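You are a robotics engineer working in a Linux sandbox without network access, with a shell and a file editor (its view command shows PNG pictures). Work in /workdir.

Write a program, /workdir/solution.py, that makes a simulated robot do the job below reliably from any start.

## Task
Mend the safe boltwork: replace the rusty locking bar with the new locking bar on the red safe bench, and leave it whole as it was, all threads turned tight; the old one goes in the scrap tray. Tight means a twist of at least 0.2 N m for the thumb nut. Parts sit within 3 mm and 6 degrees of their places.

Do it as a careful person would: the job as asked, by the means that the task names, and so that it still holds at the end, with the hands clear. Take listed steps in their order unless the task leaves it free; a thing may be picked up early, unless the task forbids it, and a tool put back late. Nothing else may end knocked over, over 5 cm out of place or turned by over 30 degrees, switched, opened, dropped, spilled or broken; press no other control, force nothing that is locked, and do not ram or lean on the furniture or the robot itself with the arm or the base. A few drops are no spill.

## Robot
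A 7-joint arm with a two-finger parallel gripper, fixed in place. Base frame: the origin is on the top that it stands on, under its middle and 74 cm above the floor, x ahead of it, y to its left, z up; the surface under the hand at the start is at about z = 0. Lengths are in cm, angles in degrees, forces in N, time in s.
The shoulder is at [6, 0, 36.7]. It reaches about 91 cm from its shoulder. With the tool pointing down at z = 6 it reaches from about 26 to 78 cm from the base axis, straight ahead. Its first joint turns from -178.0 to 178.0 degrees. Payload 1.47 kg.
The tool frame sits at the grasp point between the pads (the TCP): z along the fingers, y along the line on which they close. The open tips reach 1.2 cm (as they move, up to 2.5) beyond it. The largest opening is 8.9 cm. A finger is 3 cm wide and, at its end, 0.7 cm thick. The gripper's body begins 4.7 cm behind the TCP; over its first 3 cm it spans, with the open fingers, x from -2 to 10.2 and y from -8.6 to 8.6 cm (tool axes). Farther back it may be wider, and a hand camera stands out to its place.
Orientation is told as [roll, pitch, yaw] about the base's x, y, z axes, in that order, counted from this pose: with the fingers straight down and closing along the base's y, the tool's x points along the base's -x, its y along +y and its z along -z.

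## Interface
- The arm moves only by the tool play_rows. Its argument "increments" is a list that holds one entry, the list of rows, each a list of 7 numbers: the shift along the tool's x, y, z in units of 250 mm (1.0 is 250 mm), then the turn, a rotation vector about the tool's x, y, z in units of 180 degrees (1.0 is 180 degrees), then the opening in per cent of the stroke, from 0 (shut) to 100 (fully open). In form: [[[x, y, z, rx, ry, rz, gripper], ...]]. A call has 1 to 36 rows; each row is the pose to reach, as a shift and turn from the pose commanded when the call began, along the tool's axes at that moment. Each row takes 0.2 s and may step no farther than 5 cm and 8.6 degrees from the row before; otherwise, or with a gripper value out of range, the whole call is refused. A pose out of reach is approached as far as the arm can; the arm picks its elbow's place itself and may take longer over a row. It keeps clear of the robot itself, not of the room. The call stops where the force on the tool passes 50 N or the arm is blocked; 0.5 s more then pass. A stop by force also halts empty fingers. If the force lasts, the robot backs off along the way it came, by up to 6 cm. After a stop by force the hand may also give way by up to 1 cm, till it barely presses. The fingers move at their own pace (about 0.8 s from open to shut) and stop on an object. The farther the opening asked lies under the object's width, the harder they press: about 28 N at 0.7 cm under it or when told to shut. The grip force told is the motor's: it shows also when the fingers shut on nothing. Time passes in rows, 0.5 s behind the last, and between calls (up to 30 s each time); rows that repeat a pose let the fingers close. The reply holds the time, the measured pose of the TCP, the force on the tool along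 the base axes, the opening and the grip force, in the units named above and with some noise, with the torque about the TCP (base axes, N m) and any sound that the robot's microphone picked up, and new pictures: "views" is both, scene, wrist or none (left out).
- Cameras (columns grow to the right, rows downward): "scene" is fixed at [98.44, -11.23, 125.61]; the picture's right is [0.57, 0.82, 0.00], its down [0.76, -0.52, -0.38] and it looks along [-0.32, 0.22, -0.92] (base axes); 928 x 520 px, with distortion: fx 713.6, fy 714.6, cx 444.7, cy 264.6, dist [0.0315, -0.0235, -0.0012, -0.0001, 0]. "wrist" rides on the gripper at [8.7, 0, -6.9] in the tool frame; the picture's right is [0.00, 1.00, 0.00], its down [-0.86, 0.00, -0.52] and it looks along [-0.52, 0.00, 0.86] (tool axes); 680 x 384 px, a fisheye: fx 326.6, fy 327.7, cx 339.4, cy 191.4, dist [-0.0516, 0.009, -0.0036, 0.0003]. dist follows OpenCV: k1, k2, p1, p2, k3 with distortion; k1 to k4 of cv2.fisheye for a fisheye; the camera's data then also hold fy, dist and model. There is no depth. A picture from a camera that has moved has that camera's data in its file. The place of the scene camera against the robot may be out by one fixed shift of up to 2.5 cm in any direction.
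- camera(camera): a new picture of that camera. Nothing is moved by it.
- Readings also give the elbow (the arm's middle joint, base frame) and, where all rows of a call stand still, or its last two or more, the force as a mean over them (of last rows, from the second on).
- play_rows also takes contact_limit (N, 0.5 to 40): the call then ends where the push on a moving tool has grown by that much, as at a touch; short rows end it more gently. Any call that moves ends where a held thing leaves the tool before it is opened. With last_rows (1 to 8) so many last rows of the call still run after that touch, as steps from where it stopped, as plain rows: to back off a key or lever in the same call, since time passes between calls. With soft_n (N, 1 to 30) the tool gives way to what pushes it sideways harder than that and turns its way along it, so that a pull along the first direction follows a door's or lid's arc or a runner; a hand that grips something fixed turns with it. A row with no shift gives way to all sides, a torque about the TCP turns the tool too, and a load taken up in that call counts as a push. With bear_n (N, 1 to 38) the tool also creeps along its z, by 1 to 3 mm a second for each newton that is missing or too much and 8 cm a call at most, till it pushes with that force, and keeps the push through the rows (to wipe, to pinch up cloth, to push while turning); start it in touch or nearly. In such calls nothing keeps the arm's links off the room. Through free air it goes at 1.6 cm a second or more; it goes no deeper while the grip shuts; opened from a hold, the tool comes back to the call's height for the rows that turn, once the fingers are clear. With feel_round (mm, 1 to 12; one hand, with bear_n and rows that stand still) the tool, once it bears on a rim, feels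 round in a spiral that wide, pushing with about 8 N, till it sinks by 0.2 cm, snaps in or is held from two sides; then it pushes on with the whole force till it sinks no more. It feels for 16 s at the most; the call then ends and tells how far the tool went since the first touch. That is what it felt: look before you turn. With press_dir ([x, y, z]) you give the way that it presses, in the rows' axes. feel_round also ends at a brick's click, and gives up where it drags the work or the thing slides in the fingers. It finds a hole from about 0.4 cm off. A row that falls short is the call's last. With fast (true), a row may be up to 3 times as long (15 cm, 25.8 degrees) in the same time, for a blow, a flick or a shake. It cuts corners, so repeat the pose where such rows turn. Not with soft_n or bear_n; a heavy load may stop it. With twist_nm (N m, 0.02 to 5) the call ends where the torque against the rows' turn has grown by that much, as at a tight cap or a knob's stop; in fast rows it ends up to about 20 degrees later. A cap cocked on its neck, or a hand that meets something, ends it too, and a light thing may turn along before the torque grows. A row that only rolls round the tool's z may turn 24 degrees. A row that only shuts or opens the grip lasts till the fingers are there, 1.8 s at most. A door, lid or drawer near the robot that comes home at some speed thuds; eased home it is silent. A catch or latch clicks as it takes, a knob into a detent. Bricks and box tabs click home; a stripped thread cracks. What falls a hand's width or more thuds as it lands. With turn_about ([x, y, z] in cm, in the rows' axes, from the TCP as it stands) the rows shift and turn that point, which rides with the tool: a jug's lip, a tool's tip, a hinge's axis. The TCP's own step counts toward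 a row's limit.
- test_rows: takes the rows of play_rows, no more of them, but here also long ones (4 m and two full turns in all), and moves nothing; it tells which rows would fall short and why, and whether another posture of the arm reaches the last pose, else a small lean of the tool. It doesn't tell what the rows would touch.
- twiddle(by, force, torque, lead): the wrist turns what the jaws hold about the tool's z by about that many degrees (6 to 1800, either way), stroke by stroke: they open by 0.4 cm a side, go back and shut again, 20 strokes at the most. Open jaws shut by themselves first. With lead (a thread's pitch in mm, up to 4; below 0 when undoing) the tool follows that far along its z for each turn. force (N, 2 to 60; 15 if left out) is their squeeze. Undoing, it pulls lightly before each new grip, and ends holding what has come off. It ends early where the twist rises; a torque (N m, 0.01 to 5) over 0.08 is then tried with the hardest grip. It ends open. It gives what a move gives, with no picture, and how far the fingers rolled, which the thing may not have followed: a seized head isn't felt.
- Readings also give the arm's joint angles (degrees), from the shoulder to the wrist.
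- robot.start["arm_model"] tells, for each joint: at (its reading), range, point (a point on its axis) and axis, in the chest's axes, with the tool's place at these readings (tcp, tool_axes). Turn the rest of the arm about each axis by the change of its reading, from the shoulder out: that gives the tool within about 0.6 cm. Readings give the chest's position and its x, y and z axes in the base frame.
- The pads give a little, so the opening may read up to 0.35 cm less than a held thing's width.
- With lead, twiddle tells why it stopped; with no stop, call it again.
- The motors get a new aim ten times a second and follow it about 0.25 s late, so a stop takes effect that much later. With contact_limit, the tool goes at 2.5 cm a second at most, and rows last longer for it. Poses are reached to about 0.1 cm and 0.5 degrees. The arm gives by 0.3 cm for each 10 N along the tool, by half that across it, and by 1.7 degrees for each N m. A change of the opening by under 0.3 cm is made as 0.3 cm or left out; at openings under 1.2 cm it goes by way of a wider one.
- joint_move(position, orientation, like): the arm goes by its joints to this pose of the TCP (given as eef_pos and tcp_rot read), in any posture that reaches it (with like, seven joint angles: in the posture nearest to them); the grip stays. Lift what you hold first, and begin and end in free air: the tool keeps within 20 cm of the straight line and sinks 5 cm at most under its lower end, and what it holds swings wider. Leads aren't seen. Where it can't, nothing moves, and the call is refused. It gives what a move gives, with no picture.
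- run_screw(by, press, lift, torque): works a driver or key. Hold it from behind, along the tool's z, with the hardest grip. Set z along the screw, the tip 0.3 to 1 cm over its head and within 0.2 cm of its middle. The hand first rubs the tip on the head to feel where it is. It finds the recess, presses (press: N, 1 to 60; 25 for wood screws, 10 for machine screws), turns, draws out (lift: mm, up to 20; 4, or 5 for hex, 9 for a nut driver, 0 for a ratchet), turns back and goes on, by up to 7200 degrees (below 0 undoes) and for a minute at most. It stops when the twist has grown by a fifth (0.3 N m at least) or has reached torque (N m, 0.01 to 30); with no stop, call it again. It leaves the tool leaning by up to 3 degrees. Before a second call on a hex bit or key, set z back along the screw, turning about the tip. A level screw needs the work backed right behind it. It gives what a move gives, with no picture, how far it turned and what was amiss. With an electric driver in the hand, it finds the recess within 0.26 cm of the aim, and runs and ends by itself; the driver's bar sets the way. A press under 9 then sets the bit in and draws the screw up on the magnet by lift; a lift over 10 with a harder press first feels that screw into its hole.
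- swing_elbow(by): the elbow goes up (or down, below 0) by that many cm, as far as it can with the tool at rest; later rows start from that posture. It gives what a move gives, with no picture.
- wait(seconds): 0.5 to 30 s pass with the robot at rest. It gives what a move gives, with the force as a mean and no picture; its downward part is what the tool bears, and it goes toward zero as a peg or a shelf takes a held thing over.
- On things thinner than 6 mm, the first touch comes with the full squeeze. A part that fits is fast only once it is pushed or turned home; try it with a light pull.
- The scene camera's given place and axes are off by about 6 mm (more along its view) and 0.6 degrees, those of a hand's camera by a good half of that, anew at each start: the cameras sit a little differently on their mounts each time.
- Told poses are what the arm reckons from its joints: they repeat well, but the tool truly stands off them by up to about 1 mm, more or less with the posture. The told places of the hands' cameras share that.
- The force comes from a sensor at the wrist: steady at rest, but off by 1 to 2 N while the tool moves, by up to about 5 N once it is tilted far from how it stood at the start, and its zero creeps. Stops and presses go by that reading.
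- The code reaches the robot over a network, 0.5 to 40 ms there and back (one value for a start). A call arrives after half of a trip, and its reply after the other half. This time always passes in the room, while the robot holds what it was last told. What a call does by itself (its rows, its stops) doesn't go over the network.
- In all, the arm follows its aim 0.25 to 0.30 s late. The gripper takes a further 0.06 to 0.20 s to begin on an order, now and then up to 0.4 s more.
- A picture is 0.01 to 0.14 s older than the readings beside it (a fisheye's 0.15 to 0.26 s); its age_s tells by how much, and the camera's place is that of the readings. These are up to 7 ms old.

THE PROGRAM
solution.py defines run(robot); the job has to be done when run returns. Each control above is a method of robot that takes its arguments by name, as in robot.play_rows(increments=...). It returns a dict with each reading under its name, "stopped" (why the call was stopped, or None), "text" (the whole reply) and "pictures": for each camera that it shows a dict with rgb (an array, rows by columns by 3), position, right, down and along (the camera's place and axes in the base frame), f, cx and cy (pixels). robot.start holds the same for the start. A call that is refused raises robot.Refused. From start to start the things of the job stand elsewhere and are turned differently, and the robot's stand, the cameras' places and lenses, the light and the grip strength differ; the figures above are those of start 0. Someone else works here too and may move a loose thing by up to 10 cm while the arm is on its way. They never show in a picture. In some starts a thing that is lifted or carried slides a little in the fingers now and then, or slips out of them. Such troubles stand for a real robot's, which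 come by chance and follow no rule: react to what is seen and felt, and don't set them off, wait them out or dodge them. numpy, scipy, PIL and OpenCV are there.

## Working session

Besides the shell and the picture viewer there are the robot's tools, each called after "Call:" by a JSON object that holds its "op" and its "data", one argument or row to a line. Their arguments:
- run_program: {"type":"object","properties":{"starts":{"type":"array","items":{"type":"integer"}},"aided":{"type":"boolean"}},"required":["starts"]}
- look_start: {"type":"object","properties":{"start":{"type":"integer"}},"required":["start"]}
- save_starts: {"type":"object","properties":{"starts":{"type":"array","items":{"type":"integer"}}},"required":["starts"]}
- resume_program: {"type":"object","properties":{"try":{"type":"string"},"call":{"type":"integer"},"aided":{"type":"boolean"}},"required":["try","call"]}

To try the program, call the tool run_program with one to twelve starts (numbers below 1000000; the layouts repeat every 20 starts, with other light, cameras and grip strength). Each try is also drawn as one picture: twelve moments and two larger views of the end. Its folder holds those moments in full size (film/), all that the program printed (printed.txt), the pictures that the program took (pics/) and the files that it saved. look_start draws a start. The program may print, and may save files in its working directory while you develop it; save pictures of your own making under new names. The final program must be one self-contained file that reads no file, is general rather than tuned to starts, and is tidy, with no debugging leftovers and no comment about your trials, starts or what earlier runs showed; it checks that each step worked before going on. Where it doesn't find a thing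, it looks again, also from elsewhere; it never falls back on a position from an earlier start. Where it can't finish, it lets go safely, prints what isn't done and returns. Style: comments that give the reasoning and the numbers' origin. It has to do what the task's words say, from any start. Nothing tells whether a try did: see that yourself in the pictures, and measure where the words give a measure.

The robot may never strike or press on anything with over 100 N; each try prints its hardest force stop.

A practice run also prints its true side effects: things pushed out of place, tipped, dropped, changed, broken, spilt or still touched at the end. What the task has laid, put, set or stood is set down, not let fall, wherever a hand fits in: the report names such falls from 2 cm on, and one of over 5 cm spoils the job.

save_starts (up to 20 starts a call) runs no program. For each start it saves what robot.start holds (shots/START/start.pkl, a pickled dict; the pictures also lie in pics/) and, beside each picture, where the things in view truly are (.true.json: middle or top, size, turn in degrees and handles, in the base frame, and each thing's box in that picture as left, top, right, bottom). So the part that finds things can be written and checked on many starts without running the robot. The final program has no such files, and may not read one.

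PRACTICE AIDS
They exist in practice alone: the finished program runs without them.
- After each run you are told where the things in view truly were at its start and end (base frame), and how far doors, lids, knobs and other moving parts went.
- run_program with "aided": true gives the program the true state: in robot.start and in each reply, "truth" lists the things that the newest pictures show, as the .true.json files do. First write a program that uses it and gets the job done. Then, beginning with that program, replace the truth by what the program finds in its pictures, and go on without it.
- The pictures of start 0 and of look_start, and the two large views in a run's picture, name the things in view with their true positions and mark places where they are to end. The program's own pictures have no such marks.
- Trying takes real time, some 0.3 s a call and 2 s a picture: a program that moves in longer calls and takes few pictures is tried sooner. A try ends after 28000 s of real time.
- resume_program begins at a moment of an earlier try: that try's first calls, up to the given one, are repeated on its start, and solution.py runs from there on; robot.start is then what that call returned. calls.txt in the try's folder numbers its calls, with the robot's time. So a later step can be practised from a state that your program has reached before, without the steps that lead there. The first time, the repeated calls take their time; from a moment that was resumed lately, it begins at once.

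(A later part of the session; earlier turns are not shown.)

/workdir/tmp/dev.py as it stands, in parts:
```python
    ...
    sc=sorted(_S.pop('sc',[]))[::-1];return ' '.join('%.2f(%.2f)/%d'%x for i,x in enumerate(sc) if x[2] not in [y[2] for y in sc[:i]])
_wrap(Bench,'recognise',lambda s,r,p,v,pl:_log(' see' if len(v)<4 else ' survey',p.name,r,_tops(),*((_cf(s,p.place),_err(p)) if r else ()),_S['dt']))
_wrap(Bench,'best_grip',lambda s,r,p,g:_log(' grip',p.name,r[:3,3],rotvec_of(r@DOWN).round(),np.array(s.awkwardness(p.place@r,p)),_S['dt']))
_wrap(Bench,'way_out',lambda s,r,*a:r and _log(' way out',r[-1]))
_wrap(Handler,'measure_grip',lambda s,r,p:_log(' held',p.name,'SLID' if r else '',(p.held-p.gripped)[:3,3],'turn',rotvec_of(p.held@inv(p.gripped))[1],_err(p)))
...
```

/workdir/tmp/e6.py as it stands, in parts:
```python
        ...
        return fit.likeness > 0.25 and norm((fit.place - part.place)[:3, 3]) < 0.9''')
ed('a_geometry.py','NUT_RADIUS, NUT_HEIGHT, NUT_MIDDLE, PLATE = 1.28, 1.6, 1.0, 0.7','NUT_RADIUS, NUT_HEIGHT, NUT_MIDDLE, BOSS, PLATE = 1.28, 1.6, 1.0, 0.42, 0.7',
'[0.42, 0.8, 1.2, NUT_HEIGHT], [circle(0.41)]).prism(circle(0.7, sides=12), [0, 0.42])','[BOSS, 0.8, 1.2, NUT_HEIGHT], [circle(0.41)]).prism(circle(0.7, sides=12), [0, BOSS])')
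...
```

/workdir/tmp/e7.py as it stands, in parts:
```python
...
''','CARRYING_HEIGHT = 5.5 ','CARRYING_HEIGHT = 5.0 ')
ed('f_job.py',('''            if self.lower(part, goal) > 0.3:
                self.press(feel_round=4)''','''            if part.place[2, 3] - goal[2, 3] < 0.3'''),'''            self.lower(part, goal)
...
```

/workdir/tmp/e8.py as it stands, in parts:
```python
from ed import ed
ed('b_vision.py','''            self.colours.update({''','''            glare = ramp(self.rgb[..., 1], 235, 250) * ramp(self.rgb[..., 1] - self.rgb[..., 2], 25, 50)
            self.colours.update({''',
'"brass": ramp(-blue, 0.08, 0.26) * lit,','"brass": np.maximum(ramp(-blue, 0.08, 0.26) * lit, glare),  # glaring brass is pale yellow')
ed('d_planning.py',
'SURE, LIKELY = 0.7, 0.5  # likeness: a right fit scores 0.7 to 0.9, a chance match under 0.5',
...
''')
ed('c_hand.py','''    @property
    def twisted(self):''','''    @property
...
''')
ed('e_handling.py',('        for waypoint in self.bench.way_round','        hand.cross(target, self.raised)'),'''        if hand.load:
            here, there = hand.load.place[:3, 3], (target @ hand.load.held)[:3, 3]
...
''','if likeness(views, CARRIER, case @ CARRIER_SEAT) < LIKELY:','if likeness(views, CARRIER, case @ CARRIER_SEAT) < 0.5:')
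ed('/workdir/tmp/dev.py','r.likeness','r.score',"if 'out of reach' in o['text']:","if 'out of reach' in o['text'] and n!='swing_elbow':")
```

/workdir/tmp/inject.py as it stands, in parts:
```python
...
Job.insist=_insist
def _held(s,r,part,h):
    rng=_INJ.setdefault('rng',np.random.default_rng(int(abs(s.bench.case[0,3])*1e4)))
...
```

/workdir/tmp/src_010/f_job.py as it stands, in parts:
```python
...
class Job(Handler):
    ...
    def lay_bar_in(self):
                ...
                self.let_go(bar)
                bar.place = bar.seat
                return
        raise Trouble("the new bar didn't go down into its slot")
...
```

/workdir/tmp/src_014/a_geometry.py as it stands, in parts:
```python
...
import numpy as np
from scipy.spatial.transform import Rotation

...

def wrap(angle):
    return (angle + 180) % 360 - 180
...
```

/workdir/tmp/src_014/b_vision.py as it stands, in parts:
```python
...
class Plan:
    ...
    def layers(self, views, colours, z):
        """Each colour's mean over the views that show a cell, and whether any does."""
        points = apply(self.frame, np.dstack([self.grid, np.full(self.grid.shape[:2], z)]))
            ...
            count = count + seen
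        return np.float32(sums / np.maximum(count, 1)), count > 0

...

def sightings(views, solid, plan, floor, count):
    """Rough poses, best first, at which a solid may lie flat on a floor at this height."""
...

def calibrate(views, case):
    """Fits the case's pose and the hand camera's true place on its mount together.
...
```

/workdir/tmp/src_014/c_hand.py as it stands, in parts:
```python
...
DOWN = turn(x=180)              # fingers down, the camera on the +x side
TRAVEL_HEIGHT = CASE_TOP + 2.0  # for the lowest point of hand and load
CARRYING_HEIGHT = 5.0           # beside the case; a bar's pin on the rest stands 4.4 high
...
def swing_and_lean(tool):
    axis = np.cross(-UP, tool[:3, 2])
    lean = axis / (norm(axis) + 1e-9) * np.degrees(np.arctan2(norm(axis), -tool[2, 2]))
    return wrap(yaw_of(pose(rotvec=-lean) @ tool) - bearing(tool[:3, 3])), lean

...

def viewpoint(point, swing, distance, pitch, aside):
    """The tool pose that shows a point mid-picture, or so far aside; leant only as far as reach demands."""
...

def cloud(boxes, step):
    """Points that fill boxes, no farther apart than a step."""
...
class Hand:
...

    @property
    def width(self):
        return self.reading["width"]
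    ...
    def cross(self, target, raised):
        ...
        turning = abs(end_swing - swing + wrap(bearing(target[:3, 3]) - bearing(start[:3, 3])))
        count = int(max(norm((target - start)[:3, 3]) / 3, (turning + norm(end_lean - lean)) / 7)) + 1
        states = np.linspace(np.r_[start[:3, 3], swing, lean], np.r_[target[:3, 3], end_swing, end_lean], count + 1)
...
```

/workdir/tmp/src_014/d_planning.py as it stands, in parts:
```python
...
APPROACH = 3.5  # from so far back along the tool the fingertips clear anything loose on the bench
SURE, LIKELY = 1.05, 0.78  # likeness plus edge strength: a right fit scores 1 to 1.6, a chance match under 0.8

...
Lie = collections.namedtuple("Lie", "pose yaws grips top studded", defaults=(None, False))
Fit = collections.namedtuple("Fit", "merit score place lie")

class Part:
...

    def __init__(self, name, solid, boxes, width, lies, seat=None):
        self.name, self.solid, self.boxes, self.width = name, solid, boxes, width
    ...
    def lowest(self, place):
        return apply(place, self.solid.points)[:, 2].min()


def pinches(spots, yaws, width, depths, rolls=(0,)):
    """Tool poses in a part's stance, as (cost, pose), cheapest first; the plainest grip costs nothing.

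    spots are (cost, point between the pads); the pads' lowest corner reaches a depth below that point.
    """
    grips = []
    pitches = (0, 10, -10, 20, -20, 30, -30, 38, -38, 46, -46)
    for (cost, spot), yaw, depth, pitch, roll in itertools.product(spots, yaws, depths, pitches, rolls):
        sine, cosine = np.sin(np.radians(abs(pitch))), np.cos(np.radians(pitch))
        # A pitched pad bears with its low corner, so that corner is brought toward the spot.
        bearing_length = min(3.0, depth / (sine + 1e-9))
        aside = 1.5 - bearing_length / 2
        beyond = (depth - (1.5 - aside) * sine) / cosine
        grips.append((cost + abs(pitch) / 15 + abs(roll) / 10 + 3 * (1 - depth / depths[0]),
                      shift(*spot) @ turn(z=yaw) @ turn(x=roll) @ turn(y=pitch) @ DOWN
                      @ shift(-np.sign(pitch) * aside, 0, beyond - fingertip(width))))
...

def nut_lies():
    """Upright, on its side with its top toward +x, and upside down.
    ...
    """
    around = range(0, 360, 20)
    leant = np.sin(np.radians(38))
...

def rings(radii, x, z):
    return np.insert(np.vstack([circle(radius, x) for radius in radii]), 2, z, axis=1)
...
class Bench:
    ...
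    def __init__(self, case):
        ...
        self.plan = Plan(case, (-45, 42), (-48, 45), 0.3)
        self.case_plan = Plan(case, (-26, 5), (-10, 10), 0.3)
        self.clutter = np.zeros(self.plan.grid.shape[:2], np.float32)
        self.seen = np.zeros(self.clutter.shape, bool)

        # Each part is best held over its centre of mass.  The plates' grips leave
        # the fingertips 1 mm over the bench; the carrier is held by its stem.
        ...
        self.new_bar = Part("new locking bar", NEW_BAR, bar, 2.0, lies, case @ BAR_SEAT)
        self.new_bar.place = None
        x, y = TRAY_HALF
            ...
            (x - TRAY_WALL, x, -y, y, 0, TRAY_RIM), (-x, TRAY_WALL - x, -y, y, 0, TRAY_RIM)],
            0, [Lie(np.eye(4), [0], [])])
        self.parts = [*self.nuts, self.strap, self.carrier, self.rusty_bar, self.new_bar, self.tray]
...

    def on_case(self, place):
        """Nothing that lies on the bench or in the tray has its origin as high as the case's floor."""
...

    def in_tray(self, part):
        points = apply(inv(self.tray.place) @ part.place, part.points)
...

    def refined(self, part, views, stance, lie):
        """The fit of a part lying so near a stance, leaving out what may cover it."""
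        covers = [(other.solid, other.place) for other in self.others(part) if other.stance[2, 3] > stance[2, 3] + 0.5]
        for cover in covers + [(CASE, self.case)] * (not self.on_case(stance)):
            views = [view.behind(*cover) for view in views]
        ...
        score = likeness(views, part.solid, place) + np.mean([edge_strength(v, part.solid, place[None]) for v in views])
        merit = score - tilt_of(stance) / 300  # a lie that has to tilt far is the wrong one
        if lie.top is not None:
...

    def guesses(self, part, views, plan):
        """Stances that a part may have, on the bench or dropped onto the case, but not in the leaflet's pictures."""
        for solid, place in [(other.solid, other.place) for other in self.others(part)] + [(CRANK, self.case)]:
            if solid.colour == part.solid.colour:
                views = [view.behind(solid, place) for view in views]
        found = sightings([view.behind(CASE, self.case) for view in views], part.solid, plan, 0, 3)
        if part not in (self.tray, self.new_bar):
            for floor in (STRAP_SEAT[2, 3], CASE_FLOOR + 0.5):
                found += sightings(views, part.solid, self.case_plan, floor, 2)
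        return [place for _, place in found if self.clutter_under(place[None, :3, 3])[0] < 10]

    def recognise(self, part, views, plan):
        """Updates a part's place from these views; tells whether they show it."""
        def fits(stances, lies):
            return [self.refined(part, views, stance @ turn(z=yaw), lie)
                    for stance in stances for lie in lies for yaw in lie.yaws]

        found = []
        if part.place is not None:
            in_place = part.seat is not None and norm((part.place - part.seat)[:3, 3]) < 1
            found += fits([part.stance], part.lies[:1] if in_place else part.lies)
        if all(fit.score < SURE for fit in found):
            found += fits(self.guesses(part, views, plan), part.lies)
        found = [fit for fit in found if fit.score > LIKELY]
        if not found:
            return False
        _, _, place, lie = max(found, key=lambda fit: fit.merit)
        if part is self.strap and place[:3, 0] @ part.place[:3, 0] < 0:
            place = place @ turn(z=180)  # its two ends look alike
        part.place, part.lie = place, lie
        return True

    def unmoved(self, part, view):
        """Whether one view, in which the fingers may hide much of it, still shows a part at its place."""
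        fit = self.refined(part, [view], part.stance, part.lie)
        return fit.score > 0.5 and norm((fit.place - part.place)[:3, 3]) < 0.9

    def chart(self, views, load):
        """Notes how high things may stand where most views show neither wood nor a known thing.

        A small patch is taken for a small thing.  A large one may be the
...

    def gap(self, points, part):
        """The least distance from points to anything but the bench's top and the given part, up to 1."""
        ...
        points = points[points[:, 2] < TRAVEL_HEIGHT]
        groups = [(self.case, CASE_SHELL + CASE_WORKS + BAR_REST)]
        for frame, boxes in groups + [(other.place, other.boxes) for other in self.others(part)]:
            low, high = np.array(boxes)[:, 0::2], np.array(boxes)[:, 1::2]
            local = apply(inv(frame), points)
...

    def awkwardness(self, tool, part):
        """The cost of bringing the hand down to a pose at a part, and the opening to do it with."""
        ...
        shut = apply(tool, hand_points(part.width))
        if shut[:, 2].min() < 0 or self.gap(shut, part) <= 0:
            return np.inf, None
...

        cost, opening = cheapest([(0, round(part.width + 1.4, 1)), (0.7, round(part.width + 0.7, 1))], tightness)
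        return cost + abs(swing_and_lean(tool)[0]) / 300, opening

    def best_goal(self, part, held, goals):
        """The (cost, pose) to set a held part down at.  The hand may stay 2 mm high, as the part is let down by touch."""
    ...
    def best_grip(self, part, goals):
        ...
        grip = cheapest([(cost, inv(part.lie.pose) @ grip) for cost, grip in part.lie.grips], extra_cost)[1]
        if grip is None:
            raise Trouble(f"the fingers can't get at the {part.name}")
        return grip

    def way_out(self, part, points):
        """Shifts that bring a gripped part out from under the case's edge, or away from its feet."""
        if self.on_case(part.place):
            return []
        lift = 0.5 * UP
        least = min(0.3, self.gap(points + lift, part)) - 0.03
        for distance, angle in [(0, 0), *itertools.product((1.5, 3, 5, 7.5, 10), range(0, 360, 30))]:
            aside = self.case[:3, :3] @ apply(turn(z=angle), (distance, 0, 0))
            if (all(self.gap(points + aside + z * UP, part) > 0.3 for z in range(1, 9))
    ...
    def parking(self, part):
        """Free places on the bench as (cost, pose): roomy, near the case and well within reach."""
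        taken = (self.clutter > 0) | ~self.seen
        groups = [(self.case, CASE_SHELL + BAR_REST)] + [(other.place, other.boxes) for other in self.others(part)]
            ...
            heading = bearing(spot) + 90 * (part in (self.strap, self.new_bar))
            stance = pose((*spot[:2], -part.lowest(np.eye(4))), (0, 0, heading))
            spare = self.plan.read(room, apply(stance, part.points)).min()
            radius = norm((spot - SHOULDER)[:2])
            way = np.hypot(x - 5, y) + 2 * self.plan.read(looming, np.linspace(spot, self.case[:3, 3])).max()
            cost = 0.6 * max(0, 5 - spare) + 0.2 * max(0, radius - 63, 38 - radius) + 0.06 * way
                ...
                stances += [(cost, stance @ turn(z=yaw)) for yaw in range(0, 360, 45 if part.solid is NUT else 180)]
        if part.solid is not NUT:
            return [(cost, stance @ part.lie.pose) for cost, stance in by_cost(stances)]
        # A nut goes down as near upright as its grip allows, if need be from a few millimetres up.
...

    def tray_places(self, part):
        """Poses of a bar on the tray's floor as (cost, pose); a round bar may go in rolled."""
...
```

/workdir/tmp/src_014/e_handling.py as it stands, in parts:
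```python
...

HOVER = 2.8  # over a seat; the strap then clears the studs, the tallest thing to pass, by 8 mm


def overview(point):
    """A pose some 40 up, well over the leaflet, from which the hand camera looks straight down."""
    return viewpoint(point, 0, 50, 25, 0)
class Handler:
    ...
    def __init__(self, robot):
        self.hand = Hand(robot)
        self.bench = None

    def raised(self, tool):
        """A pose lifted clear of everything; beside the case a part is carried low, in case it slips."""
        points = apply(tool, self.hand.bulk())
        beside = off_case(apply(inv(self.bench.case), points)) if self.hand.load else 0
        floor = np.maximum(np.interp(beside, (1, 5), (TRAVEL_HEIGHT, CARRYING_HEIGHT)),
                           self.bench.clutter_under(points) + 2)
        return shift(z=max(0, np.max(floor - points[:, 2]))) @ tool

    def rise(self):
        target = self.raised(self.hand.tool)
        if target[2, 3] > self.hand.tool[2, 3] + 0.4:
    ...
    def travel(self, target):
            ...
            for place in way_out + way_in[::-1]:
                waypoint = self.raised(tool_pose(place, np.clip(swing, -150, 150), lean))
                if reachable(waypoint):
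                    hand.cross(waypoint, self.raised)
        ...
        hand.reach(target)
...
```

View /workdir/tmp/m.png

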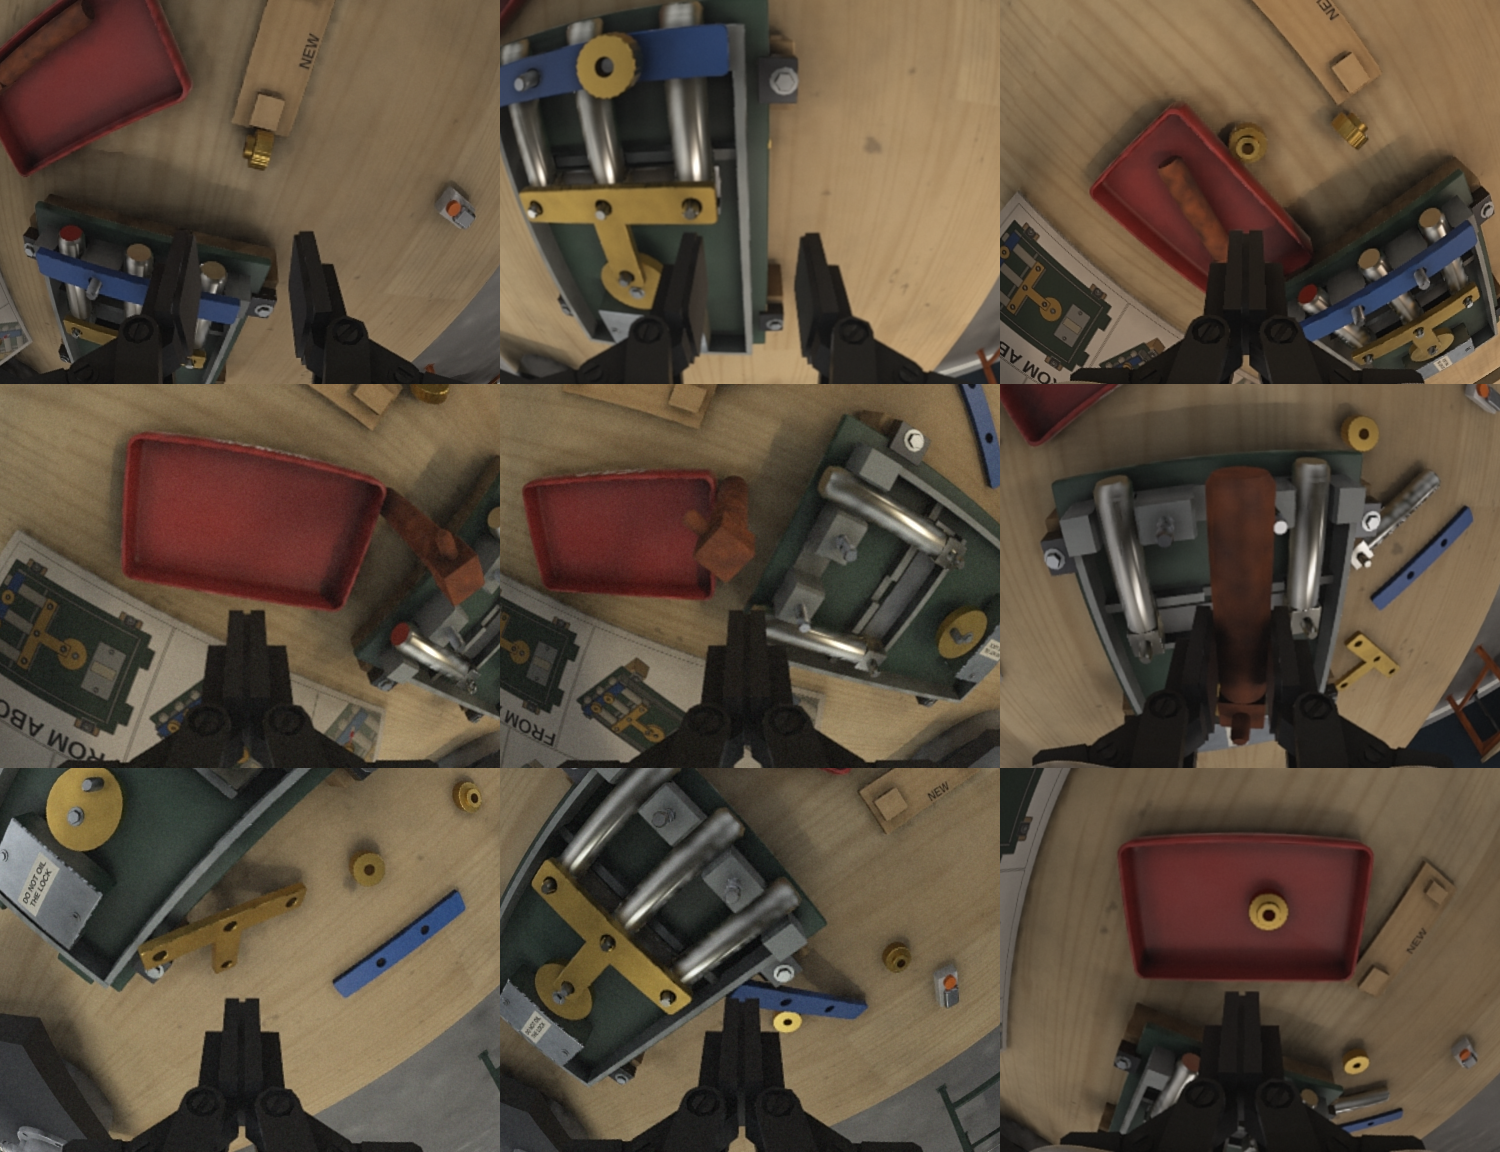

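```bash
cd /workdir/tmp && cat > e9.py <<'E'
from ed import ed
ed('a_geometry.py','from scipy.spatial.transform import Rotation','from scipy import ndimage\nfrom scipy.spatial.transform import Rotation',
'''def wrap(angle):''','''def righting(direction):
    """The rotation vector of the least turn that makes a direction point up."""
    axis = np.cross(direction, UP) + (0, 1e-9, 0)  # straight down, any level axis will do
    return axis / norm(axis) * np.degrees(np.arctan2(norm(axis), direction[2]))


def wrap(angle):''')
ed('b_vision.py','"""Each colour\'s mean over the views that show a cell, and whether any does."""','"""Each colour\'s mean over the views that show a cell, and how many do."""',
'np.float32(sums / np.maximum(count, 1)), count > 0','np.float32(sums / np.maximum(count, 1)), count',
('def sightings(','def calibrate('),'''def sightings(views, solid, plan):
    """Rough poses at which a solid may lie flat on the bench."""
    height = -solid.points[:, 2].min()
    (layer,), count = plan.layers(views, [solid.colour], height + solid.level)
    layer[count == 0] = 0.2  # what is hidden speaks neither for a place nor against it
    found = plan.search([(layer, [solid.figure], 0, 1), (layer, [solid.figure], 1.5, -1)],
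                        [0] if solid is NUT else range(0, 360 if solid is CARRIER else 180, 6), 3)
    return [at_height(place, height) for score, place in found if score > 0.2]


def leanings(views, colour, points, area):
    """Rough poses of a thing that may lean any way: a random search for
    poses that put all its points where the views agree on its colour."""
    plan = Plan(area.frame, area.xs[[0, -1]], area.ys[[0, -1]], 0.5)
    layers = [plan.layers(views, [colour], z) for z in np.arange(0, 13, plan.cell)]
    space = np.array([np.where(count > 1, layer ** 2, 0.2) for (layer,), count in layers]).T
    seeds = np.argwhere(space > 0.5)
    if not len(seeds):
        return []
    random = np.random.default_rng(0)
    middle = points.mean(0)
    spokes = (random.permutation(points)[:60] - middle) / plan.cell
    centres, attitudes = random.choice(seeds, 8000), Rotation.random(8000, random)
    for scatter, keep in zip(np.geomspace(1, 0.15, 12), [100] + [1] * 11):
        cells = attitudes.as_matrix() @ spokes.T + centres[..., None]
        scores = ndimage.map_coordinates(space, cells.swapaxes(0, 1), order=1).mean(1)
        # The best hundred of the first draw then climb each by itself, with 30 trials a round.
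        best = np.argsort(-scores)[:keep] if keep > 1 else np.arange(100) * 30 + scores.reshape(100, 30).argmax(1)
        best = best[np.argsort(-scores[best])]
        parents, steps = np.repeat(best, 30), random.normal(0, scatter, (3000, 6)) * (np.arange(3000) % 30 > 0)[:, None]
        centres = centres[parents] + 1.5 * steps[:, :3]
        attitudes = Rotation.from_rotvec(15 * steps[:, 3:], degrees=True) * attitudes[parents]
    found = []
    for score, centre, rotvec in zip(scores[best], centres[::30], attitudes[::30].as_rotvec(degrees=True)):
        place = plan.frame @ shift(*plan.grid[0, 0]) @ pose(centre * plan.cell, rotvec) @ shift(*-middle)
        if score > 0.35 and all(norm(apply(place, middle) - apply(other, middle)) > 1 for other in found):
            found.append(place)
    return found[:3]


''')
ed('c_hand.py',
('TRAVEL_HEIGHT =','TOUCH ='),'''TRAVEL_HEIGHT = CASE_TOP + 2.0  # for the lowest point of the empty hand
CARRYING_HEIGHT = 3.8           # clears a bar's pin, wherever on the bench someone has put it
''',
('    axis = np.cross(-UP, tool','    return wrap(yaw_of'),'    lean = -righting(-tool[:3, 2])\n',
('def viewpoint(','def cloud('),'''def within_reach(tool, pivot):
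    """A tool pose leant about a point, outward or inward, only as far as reach demands."""
    outward = apply(turn(z=bearing(pivot)), (0, -1, 0))
    for angle in sorted(range(-40, 62, 2), key=abs):
        leant = pose(pivot, angle * outward) @ shift(*-pivot) @ tool
        if reachable(leant):
            return leant
    raise Trouble("a place is out of the arm's reach")


def viewpoint(point, swing, distance, pitch, aside):
    """The tool pose that shows a point mid-picture, or so far aside."""
    in_view = shift(8.7 - 0.52 * distance, aside, -6.9 + 0.86 * distance)  # the camera's place and axis
    return within_reach(tool_pose(point, swing) @ turn(y=pitch) @ inv(in_view), point)


''',
'''        count = int(max(norm((target - start)[:3, 3]) / 3, (turning''','''        stride = 2 if self.load else 3
        count = int(max(norm((target - start)[:3, 3]) / stride, (turning''')
ed('d_planning.py',
'Fit = collections','Grip = collections.namedtuple("Grip", "pose width")\nFit = collections',
('    def __init__(self, name, solid, boxes, width','    @property\n    def stance'),'''    def __init__(self, name, solid, boxes, lies, seat=None):
        self.name, self.solid, self.boxes = name, solid, boxes
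        self.points = cloud(boxes, 0.7)
        self.lies, self.lie = lies, lies[0]
        self.seat = self.place = seat
        self.held = self.width = None  # in the fingers: its pose in the tool's axes, and how wide it is there

''',
('def pinches(','def nut_lies'),'''def pinches(spots, yaws, width, depths, rolls=(0,), offsets=(), frame=np.eye(4)):
    """Grips from above in some frame, as (cost, grip), cheapest first; the plainest costs nothing.

    spots are (cost, point between the pads); the pads' lowest corner reaches a depth below that point.
    """
    grips = []
    ways = [(pitch, 0) for pitch in (0, 10, -10, 20, -20, 30, -30, 38, -38, 46, -46)] + [(0, x) for x in offsets]
    for (cost, spot), yaw, depth, (pitch, offset), roll in itertools.product(spots, yaws, depths, ways, rolls):
        sine, cosine = np.sin(np.radians(abs(pitch))), np.cos(np.radians(pitch))
        # A pitched pad bears with its low corner, so that corner is brought toward the spot.
        bearing_length = min(3.0, depth / (sine + 1e-9))
        aside = 1.5 - bearing_length / 2
        beyond = (depth - (1.5 - aside) * sine) / cosine
        tool = (frame @ shift(*spot) @ turn(z=yaw) @ turn(x=roll) @ turn(y=pitch) @ DOWN
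                @ shift(offset - np.sign(pitch) * aside, 0, beyond - fingertip(width)))
        grips.append((cost + abs(pitch) / 15 + abs(roll) / 10 + abs(offset) + 3 * (1 - depth / depths[0]),
                      Grip(tool, width)))
    return by_cost(grips)


''',
('    around = range(0, 360, 20)','    radii ='),'''    around, off_centre = range(0, 360, 15), (1, -1)
    leant = np.sin(np.radians(38))
    # Held 3 mm inside the middle of the pads' edge, it leaves their corners clear of the bench both ways.
    centred = [(0, Grip(shift(z=NUT_RADIUS) @ turn(y=38) @ turn(z=yaw) @ DOWN @ shift(z=0.3 - fingertip(2.5)), 2.5))
               for yaw in (0, 180)]
    by_rim = pinches([(0, (0, 0, NUT_RADIUS))], (0, 180), 2.5, (0.9, 0.5), (0, 20, -20), off_centre)
    on_side = [(cost / 5 + 4 * abs(grip.pose[0, 2] + leant), grip) for cost, grip in centred + by_rim]
    on_side += pinches([(4, (-0.2, 0, NUT_RADIUS + 0.7))], (90, 270), NUT_HEIGHT, (1.2, 0.7), offsets=off_centre)
    on_head = [(cost / 5 + 4 * abs(norm(grip.pose[:2, 2]) - leant), grip)
               for cost, grip in pinches([(0, (0, 0, 1.15))], around, 2.5, (1.0, 0.7), offsets=off_centre)]
    on_head += pinches([(5, (0, 0, NUT_HEIGHT))], around, 1.4, (BOSS - 0.05,), offsets=off_centre)
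    upright = pinches([(0, (0, 0, NUT_HEIGHT))], around, 2.6, (1.3, 0.8), offsets=off_centre)
''',
'''def rings(''','''def plate_lies(along_y, along_x=()):
    """A plate is taken by its edges at these (cost, distance) along its limbs, with
    the fingertips 1 mm over the bench; by its faces only if it stands on edge."""
    grips = (pinches([(cost, (0, y, PLATE)) for cost, y in along_y], (90, 270), 2.2, (0.6, 0.45))
             + pinches([(cost, (x, 0, PLATE)) for cost, x in along_x], (0, 180), 2.0, (0.6, 0.45)))
    for side in (90, -90):
        grips += pinches([(cost + 6, (0, y, 1.1)) for cost, y in along_y], (90, 270), PLATE, (1.5,),
                         frame=pose((0, 0, PLATE / 2), (0, side, 0)))
        grips += pinches([(cost + 6, (x, 0, 1)) for cost, x in along_x], (0, 180), PLATE, (1.5,),
                         frame=pose((0, 0, PLATE / 2), (side, 0, 0)))
    return [Lie(np.eye(4), [0], by_cost(grips))]


def rings(''',
'        self.case_plan = Plan(case, (-26, 5), (-10, 10), 0.3)\n','',
('        # Each part is best held','        self.new_bar.place = None'),'''        # Each part is best held over its centre of mass, the carrier by its stem.
        nut = [(-1.3, 1.3, -0.6, 0.6, 0, NUT_HEIGHT), (-0.6, 0.6, -1.3, 1.3, 0, NUT_HEIGHT)]
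        self.nuts = [Part("thumb nut", NUT, nut, nut_lies(), case @ seat) for seat in NUT_SEATS]
        self.strap = Part("guide strap", STRAP, [(-1.1, 1.1, -7.2, 7.2, 0, PLATE)],
                          plate_lies([(abs(y) / 2, y) for y in range(-6, 7, 2)]), case @ STRAP_SEAT)
        self.carrier = Part("bolt carrier", CARRIER, [(-1.1, 1.1, -6.2, 6.2, 0, PLATE), (-6.2, -1.1, -1, 1, 0, PLATE)],
                            plate_lies([(2, y) for y in (3, -3, 4.7, -4.7)], [(0, -2.9), (1, -4.7)]),
                            case @ CARRIER_SEAT)
        bar = [(-BAR_HALF, BAR_HALF, -1, 1, -1, 1), (PIN_X - 0.4, PIN_X + 0.4, -0.4, 0.4, 1, 2.3)]
        lies = bar_lies()
        self.rusty_bar = Part("rusty locking bar", RUSTY_BAR, bar, lies, case @ BAR_SEAT)
        self.new_bar = Part("new locking bar", NEW_BAR, bar, lies, case @ BAR_SEAT)
''',
'            0, [Lie(np.eye(4), [0], [])])','            [Lie(np.eye(4), [0], [])])',
'''    def on_case(self, place):''','''    def obstacles(self, part):
        """All known things but this part, as (frame, boxes)."""
        fixed = (self.case, CASE_SHELL + CASE_WORKS + BAR_REST)
        return [fixed] + [(other.place, other.boxes) for other in self.others(part)]

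    def on_case(self, place):''',
('    def in_tray(','    def refined('),'''    def over_tray(self, part):
        """The share of a part that lies within the tray's rim."""
        if self.tray.place is None:
            return 0.0
        points = apply(inv(self.tray.place) @ part.place, part.points)
        return np.all(np.abs(points[:, :2]) < TRAY_HALF, 1).mean()

    def in_tray(self, bar):
        return self.over_tray(bar) == 1 and bar.place[2, 3] < TRAY_FLOOR + 1.4

''',
'''* (not self.on_case(stance)):''','''* bool(part is self.new_bar or not self.on_case(stance)):''',
'merit = score - tilt_of(stance) / 300  # a lie that has to tilt far is the wrong one','merit = score - tilt_of(stance) / 300 * (part.solid is NUT)  # its fit may tumble into another lie',
('    def guesses(','    def unmoved('),'''    def guesses(self, part, views, plan):
        """Stances that a part may have, on the bench or dropped onto something, but not in the leaflet's pictures."""
        for solid, place in [(other.solid, other.place) for other in self.others(part)] + [(CRANK, self.case)]:
            if solid.colour == part.solid.colour:
                views = [view.behind(solid, place) for view in views]
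        beside_case = [view.behind(CASE, self.case) for view in views]
        stances = sightings(beside_case, part.solid, plan)
        for place in leanings(beside_case if part is self.new_bar else views, part.solid.colour, part.points, plan):
            if part.solid is NUT:
                stances.append(shift(*apply(place, NUT_HEIGHT / 2 * UP) - NUT_MIDDLE * UP))
            elif part in (self.strap, self.carrier):  # their two faces look alike
                stances.append(place if place[2, 2] > 0 else place @ pose(PLATE * UP, (180, 0, 0)))
            elif part is not self.tray:
                stances.append(place @ turn(x=-np.degrees(np.arctan2(place[2, 1], place[2, 2]))))
        return [stance for stance in stances if self.clutter_under(stance[None, :3, 3])[0] < 10]

    def adopt(self, part, views, stances, least):
        """Takes the best fit near any of the stances for a part's place, if it scores enough."""
        fits = []
        for stance in stances:
            in_place = part.solid is NUT and norm((stance - part.seat)[:3, 3]) < 1
            fits += [self.refined(part, views, stance @ turn(z=yaw), lie)
                     for lie in (part.lies[:1] if in_place else part.lies) for yaw in lie.yaws]
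        best = max(fits, key=lambda fit: fit.merit, default=None)
        if best is None or best.score < least:
            return False
        reversed_strap = part is self.strap and best.place[:3, 0] @ part.place[:3, 0] < 0  # its two ends look alike
        part.place, part.lie = best.place @ turn(z=180 * reversed_strap), best.lie
        return True

    def confirm(self, part, views):
        """Tells whether the views plainly show a part about where it was, and updates its place."""
        return self.adopt(part, views, [part.stance], SURE)

    def search(self, part, views, plan):
        """Tells whether the views show a part anywhere in a plan, and updates its place."""
        last = [] if part.place is None else [part.stance]
        return self.adopt(part, views, last + self.guesses(part, views, plan), LIKELY)

''',
'''        groups = [(self.case, CASE_SHELL + CASE_WORKS + BAR_REST)]
        for frame, boxes in groups + [(other.place, other.boxes) for other in self.others(part)]:
''','''        for frame, boxes in self.obstacles(part):
''',
'''    def gap(self''','''    def relief(self, part):
        """How high anything but this part stands, cell by cell of the plan."""
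        relief = self.clutter
        for frame, boxes in self.obstacles(part):
            for box in boxes:
                corners = apply(frame, cloud([box], 50))
                relief = np.maximum(relief, self.plan.covered(corners) * np.float32(corners[:, 2].max()))
        return relief

    def canopy(self, part):
        """How low a moving hand may come: 1.2 over the relief and 1.5 beside it, sloping off for the arm's lag."""
        canopy = cv2.dilate(self.relief(part) + 1.2, np.ones((11, 11)))
        for _ in range(18):
            canopy = np.maximum(canopy, cv2.dilate(canopy, np.ones((3, 3))) - 0.4)
        return canopy

    def gap(self''',
('    def awkwardness(','        if shut['),'''    def awkwardness(self, tool, part, width):
        """The cost of bringing the hand down to grip a part so wide, and the opening to do it with."""
        back = tool @ shift(z=-APPROACH)
        if tilt_of(tool @ DOWN) > MOST_LEAN or not (reachable(tool) and reachable(back)):
            return np.inf, None
        shut = apply(tool, hand_points(width))
''',
'round(part.width + 1.4, 1)), (0.7, round(part.width + 0.7, 1))','round(width + 1.4, 1)), (0.7, round(width + 0.7, 1))',
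('    def best_goal(','    def way_out('),'''    def best_goal(self, part, grip, goals):
        """The (cost, pose) to set a part down at.  The hand may stay 2 mm high, as the part is let down by touch."""
        return cheapest(goals, lambda goal: self.awkwardness(shift(z=0.2) @ goal @ grip.pose, part, grip.width)[0])

    def best_grip(self, part, goals=()):
        """A grip, in the part's frame, that suits where it lies and, if one does, also where it is to go; or None."""
        def extra_cost(grip):
            cost = self.awkwardness(part.place @ grip.pose, part, grip.width)[0]
            return cost + min(4, self.best_goal(part, grip, goals)[0]) if goals and cost < np.inf else cost

        grips = [(cost, Grip(inv(part.lie.pose) @ grip.pose, grip.width)) for cost, grip in part.lie.grips]
        return cheapest(grips, extra_cost)[1]

''',
('        taken = (self.clutter > 0)','        looming'),'        room = self.plan.distance_to((self.relief(part) > 0) | ~self.seen)\n',
'''            stance = pose((*spot[:2], -part.lowest(np.eye(4))), (0, 0, heading))''','''            stance = pose(spot, (0, 0, heading))''',
'''            way = np.hypot(x - 5, y) + 2 * self.plan.read''','''            route = [part.seat[:3, 3], *self.way_round(part, part.seat[:3, 3], spot), spot]
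            way = norm(np.diff(route, axis=0)[:, :2], axis=1).sum()
            way += 2 * self.plan.read''',
('        if part.solid is not NUT:\n            return [(cost, stance','    def tray_places'),'''        attitudes = part.attitudes()
        return by_cost([(cost + more, stance @ attitude)
                        for cost, stance in by_cost(stances)[:800] for more, attitude in attitudes])

''',
'''        return apply(place, self.solid.points)[:, 2].min()
''','''        return apply(place, self.solid.points)[:, 2].min()

    def attitudes(self):
        """Poses over the bench to let the held part go in, as (cost, pose): in a lie, or as near as the hand can lean."""
        hanging = moved_to(DOWN @ self.held, 0)
        fingers = apply(inv(self.held), hand_points(round(self.width + 0.7, 1)))
        options = []
        for rank, lie in enumerate(self.lies):
            needed = righting(apply(hanging, lie.pose[2, :3]))
            heading = yaw_of(pose(rotvec=needed) @ hanging @ inv(lie.pose))
            for share in np.linspace(1, 0, 9):
                place = turn(z=-heading) @ pose(rotvec=share * needed) @ hanging
                fall = max(0, self.lowest(place) - apply(place, fingers)[:, 2].min() - 0.1)
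                cost = norm(needed) * (1 - share) / 15 + 2 * fall + 4 * rank * (self.solid is NUT)
                if share * norm(needed) < MOST_LEAN and fall < 1:
                    options.append((cost, shift(z=fall - self.lowest(place)) @ place))
        return options
''',
'SURE, LIKELY =','MOST_LEAN = 56  # beyond that the wrist comes down among the things on the bench\nSURE, LIKELY =')
ed('e_handling.py',
('HOVER = ','def overview'),'''HOVER = 2.8      # over a seat; the strap then clears the studs, the tallest thing to pass, by 8 mm
NUT_HOVER = 1.6  # a nut has only 6 mm of stud to pass


''',
'        self.bench = None\n','        self.bench = self.canopy = None\n',
('    def raised(','        target = self.raised(self.hand.tool)'),'''    def raised(self, tool):
        """A pose lifted clear of everything; a part is carried low, so that it can't fall far."""
        points = apply(tool, self.hand.bulk())
        least = CARRYING_HEIGHT if self.hand.load else TRAVEL_HEIGHT
        floor = np.maximum(self.bench.plan.read(self.canopy, points), least)
        return shift(z=max(0, np.max(floor - points[:, 2]))) @ tool

    def rise(self):
        self.canopy = self.bench.canopy(self.hand.load)
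''',
('                waypoint = self.raised(','        hand.cross(target, self.raised)'),'''                waypoint = self.raised(tool_pose(place, np.clip(swing, -135, 135), lean))
                hand.cross(within_reach(waypoint, waypoint[:3, 3]), self.raised)
''',
'''            if part is not self.hand.load and not fitted:
                bench.recognise(part, views, bench.plan)''','''            if not (part is self.hand.load or fitted or part.place is not None and bench.confirm(part, views)):
                bench.search(part, views, bench.plan)''',
('        distance, aside = (22, 9)','    def take('),'''        distance, aside = (22, 9) if hand.load else (16, 0)  # past what is in the fingers

        def look_round(point, swings, farther=0):
            return [self.look_at(point, swing, distance + farther, aside=np.sign(swing) * aside) for swing in swings]

        for turned in (0, 15, -30, 35):
            if part.place is not None:
                expected = at_height(part.place, min(part.place[2, 3], CASE_TOP))[:3, 3]
                views = look_round(expected, (turned - 40, turned + 40))
                if self.bench.confirm(part, views):
                    return
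                views += look_round(expected * (1, 1, 0.5), (125, 0, -125), 8)
                if self.bench.search(part, views, Plan(shift(*expected[:2]), (-20, 20), (-20, 20), 0.25)):
                    if norm(part.place[:3, 3] - expected) < 3:
                        return
                    continue
            self.survey()
        raise Trouble(f"the {part.name} is nowhere to be seen")

    def grip(self, part, held, width):
        """Shuts the fingers on a part and checks by their opening that it is between them."""
        hand, opening = self.hand, self.hand.opening
        hand.jaws(0)
        if abs(hand.width - width) > 0.45:  # the pads give by up to 0.35
            hand.jaws(opening)
            self.withdraw()
            raise Trouble(f"the fingers missed the {part.name}")
        self.hold(part, held, width)

    def hold(self, part, held, width):
        if part.solid is NUT:  # it is round, so its x axis may as well point away from the hand
            away = (0.01, 0, 1) @ held[:3, :3]
            held = held @ turn(z=np.degrees(np.arctan2(away[1], away[0])))
        part.held, part.width, part.place = held, width, self.hand.tool @ held
        self.hand.load, self.hand.opening = part, 0

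''',
('        hand.jaws(bench.awkwardness(part.place @ grip','        start = hand.tool'),'''        if grip is None:
            raise Trouble(f"the fingers can't get at the {part.name}")
        tool = part.place @ grip.pose
        hand.jaws(bench.awkwardness(tool, part, grip.width)[1])
        self.travel(tool @ shift(z=-APPROACH))
        if not bench.unmoved(part, hand.look()):
            raise Trouble(f"the {part.name} is no longer where it was")
        hand.reach(tool)
        # The pads centre the part between them; what the hand has missed by along them remains.
        missed = (inv(hand.tool) @ tool)[:3, 3]
        self.grip(part, shift(missed[0], 0, missed[2]) @ inv(grip.pose), grip.width)
''',
('        for _ in range(4):\n            goal = self.bench.best_goal','        raise Trouble(f"the {part.name} keeps'),'''        above = shift(z=NUT_HOVER if part.solid is NUT else HOVER)
        for _ in range(4):
            goal = self.bench.best_goal(part, Grip(inv(part.held), part.width), goals())[1]
            if goal is None:
                raise Trouble(f"the {part.name} can't be put in its place from this grip")
            self.travel(above @ goal @ inv(part.held))
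            if not self.measure_grip(part):
                self.hand.reach(above @ goal @ inv(part.held))
                return goal
''','"""Brings the held part to just over the best of its goals and returns that goal."""','"""Brings the held part to just over the best of what goals() lists, and returns that goal."""',
'self.bench.awkwardness(shift(z=0.3) @ self.hand.tool, part)[1]','self.bench.awkwardness(shift(z=0.3) @ self.hand.tool, part, part.width)[1]',
('    def hover_to_lay','    def lay_down'),'',
'self.hover_to_lay(part, self.bench.parking(part))','self.hover(part, lambda: self.bench.parking(part))')
ed('f_job.py',
'''        if not self.bench.on_case(part.place):
            return True''','''        if not (self.bench.on_case(part.place) or self.bench.over_tray(part) > 0.25):
            return True''',
'self.hold(part, shift(z=NUT_GRIP) @ DOWN)','self.hold(part, shift(z=NUT_GRIP) @ DOWN, 2 * NUT_RADIUS)',
'hand.jaws(nut.width + 1.2)','hand.jaws(2 * NUT_RADIUS + 1.2)',
'self.hover_to_lay(bar, bench.tray_places(bar))','self.hover(bar, lambda: bench.tray_places(bar))',
'self.hover(bar, options)','self.hover(bar, options.copy)',
'inv(between_walls) @ bar.seat @ bar.lie.pose)','inv(between_walls) @ bar.seat @ bar.lie.pose, 2.0)',
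'self.grip(bar, inv(hand.tool) @ bar.place)','self.grip(bar, inv(hand.tool) @ bar.place, 2.0)',
'self.hover(part, goals)','self.hover(part, goals.copy)',
'''        return self.pinch_pin(7.45, 90)''','''        bar.place = bar.seat
        return self.pinch_pin(7.45, 90)''')
ed('/workdir/tmp/dev.py',
"_wrap(Bench,'recognise',lambda s,r,p,v,pl:_log(' see' if len(v)<4 else ' survey',","_wrap(Bench,'adopt',lambda s,r,p,v,*a:_log({2:' see',4:' survey',5:' seek'}.get(len(v)),",
("_wrap(Bench,'best_grip'","_wrap(Bench,'way_out'"),"""_wrap(Bench,'best_grip',lambda s,r,p,*g:r and _log(' grip',p.name,r.width,r.pose[:3,3].round(1),'lean',round(tilt_of(p.place@r.pose@DOWN)),np.array(s.awkwardness(p.place@r.pose,p,r.width)),_S['dt']))
_wrap(Handler,'hold',lambda s,r,p,*a:setattr(p,'gripped',p.held))
""")
ed('/workdir/tmp/inject.py','def _held(s,r,part,h):','def _held(s,r,part,*h):')
E
python e9.py && ./build.sh && grep -n "see\|survey" ../runs/014_start48/log.txt | sed -n '/^[0-9]*:\[319/,/^[0-9]*:\[34/p' | cut -c1-130 | grep carrier; grep -c . ../runs/014_start48/log.txt
```

```text
1800 solution.py
85:[319 954]  see bolt carrier False 0.69(0.69)/0 0.6
89:[328 966]  survey bolt carrier True 0.85(0.84)/0 [-15.9 -10.9   0.4  50.    3. ]  1.2
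92:[332 976]  see bolt carrier False 0.67(0.67)/0 0.6
159
```

```bash
cd /workdir && ls && wc -l src/*.py && ls runs | tail -30
```

```text
pics
runs
shots
solution.py
src
start0
tmp
  259 src/a_geometry.py
  373 src/b_vision.py
  207 src/c_hand.py
  431 src/d_planning.py
  231 src/e_handling.py
  237 src/f_job.py
 1738 total
009_start38
010_start20
010_start21
010_start25
010_start26
010_start27
010_start29
010_start30
010_start33
010_start35
010_start36
010_start37
010_start38
011_start25
012_start45
012_start46
012_start50
012_start57
013_start23
013_start24
013_start28
013_start31
013_start34
013_start39
014_start41
014_start42
014_start43
014_start47
014_start48
014_start53
```

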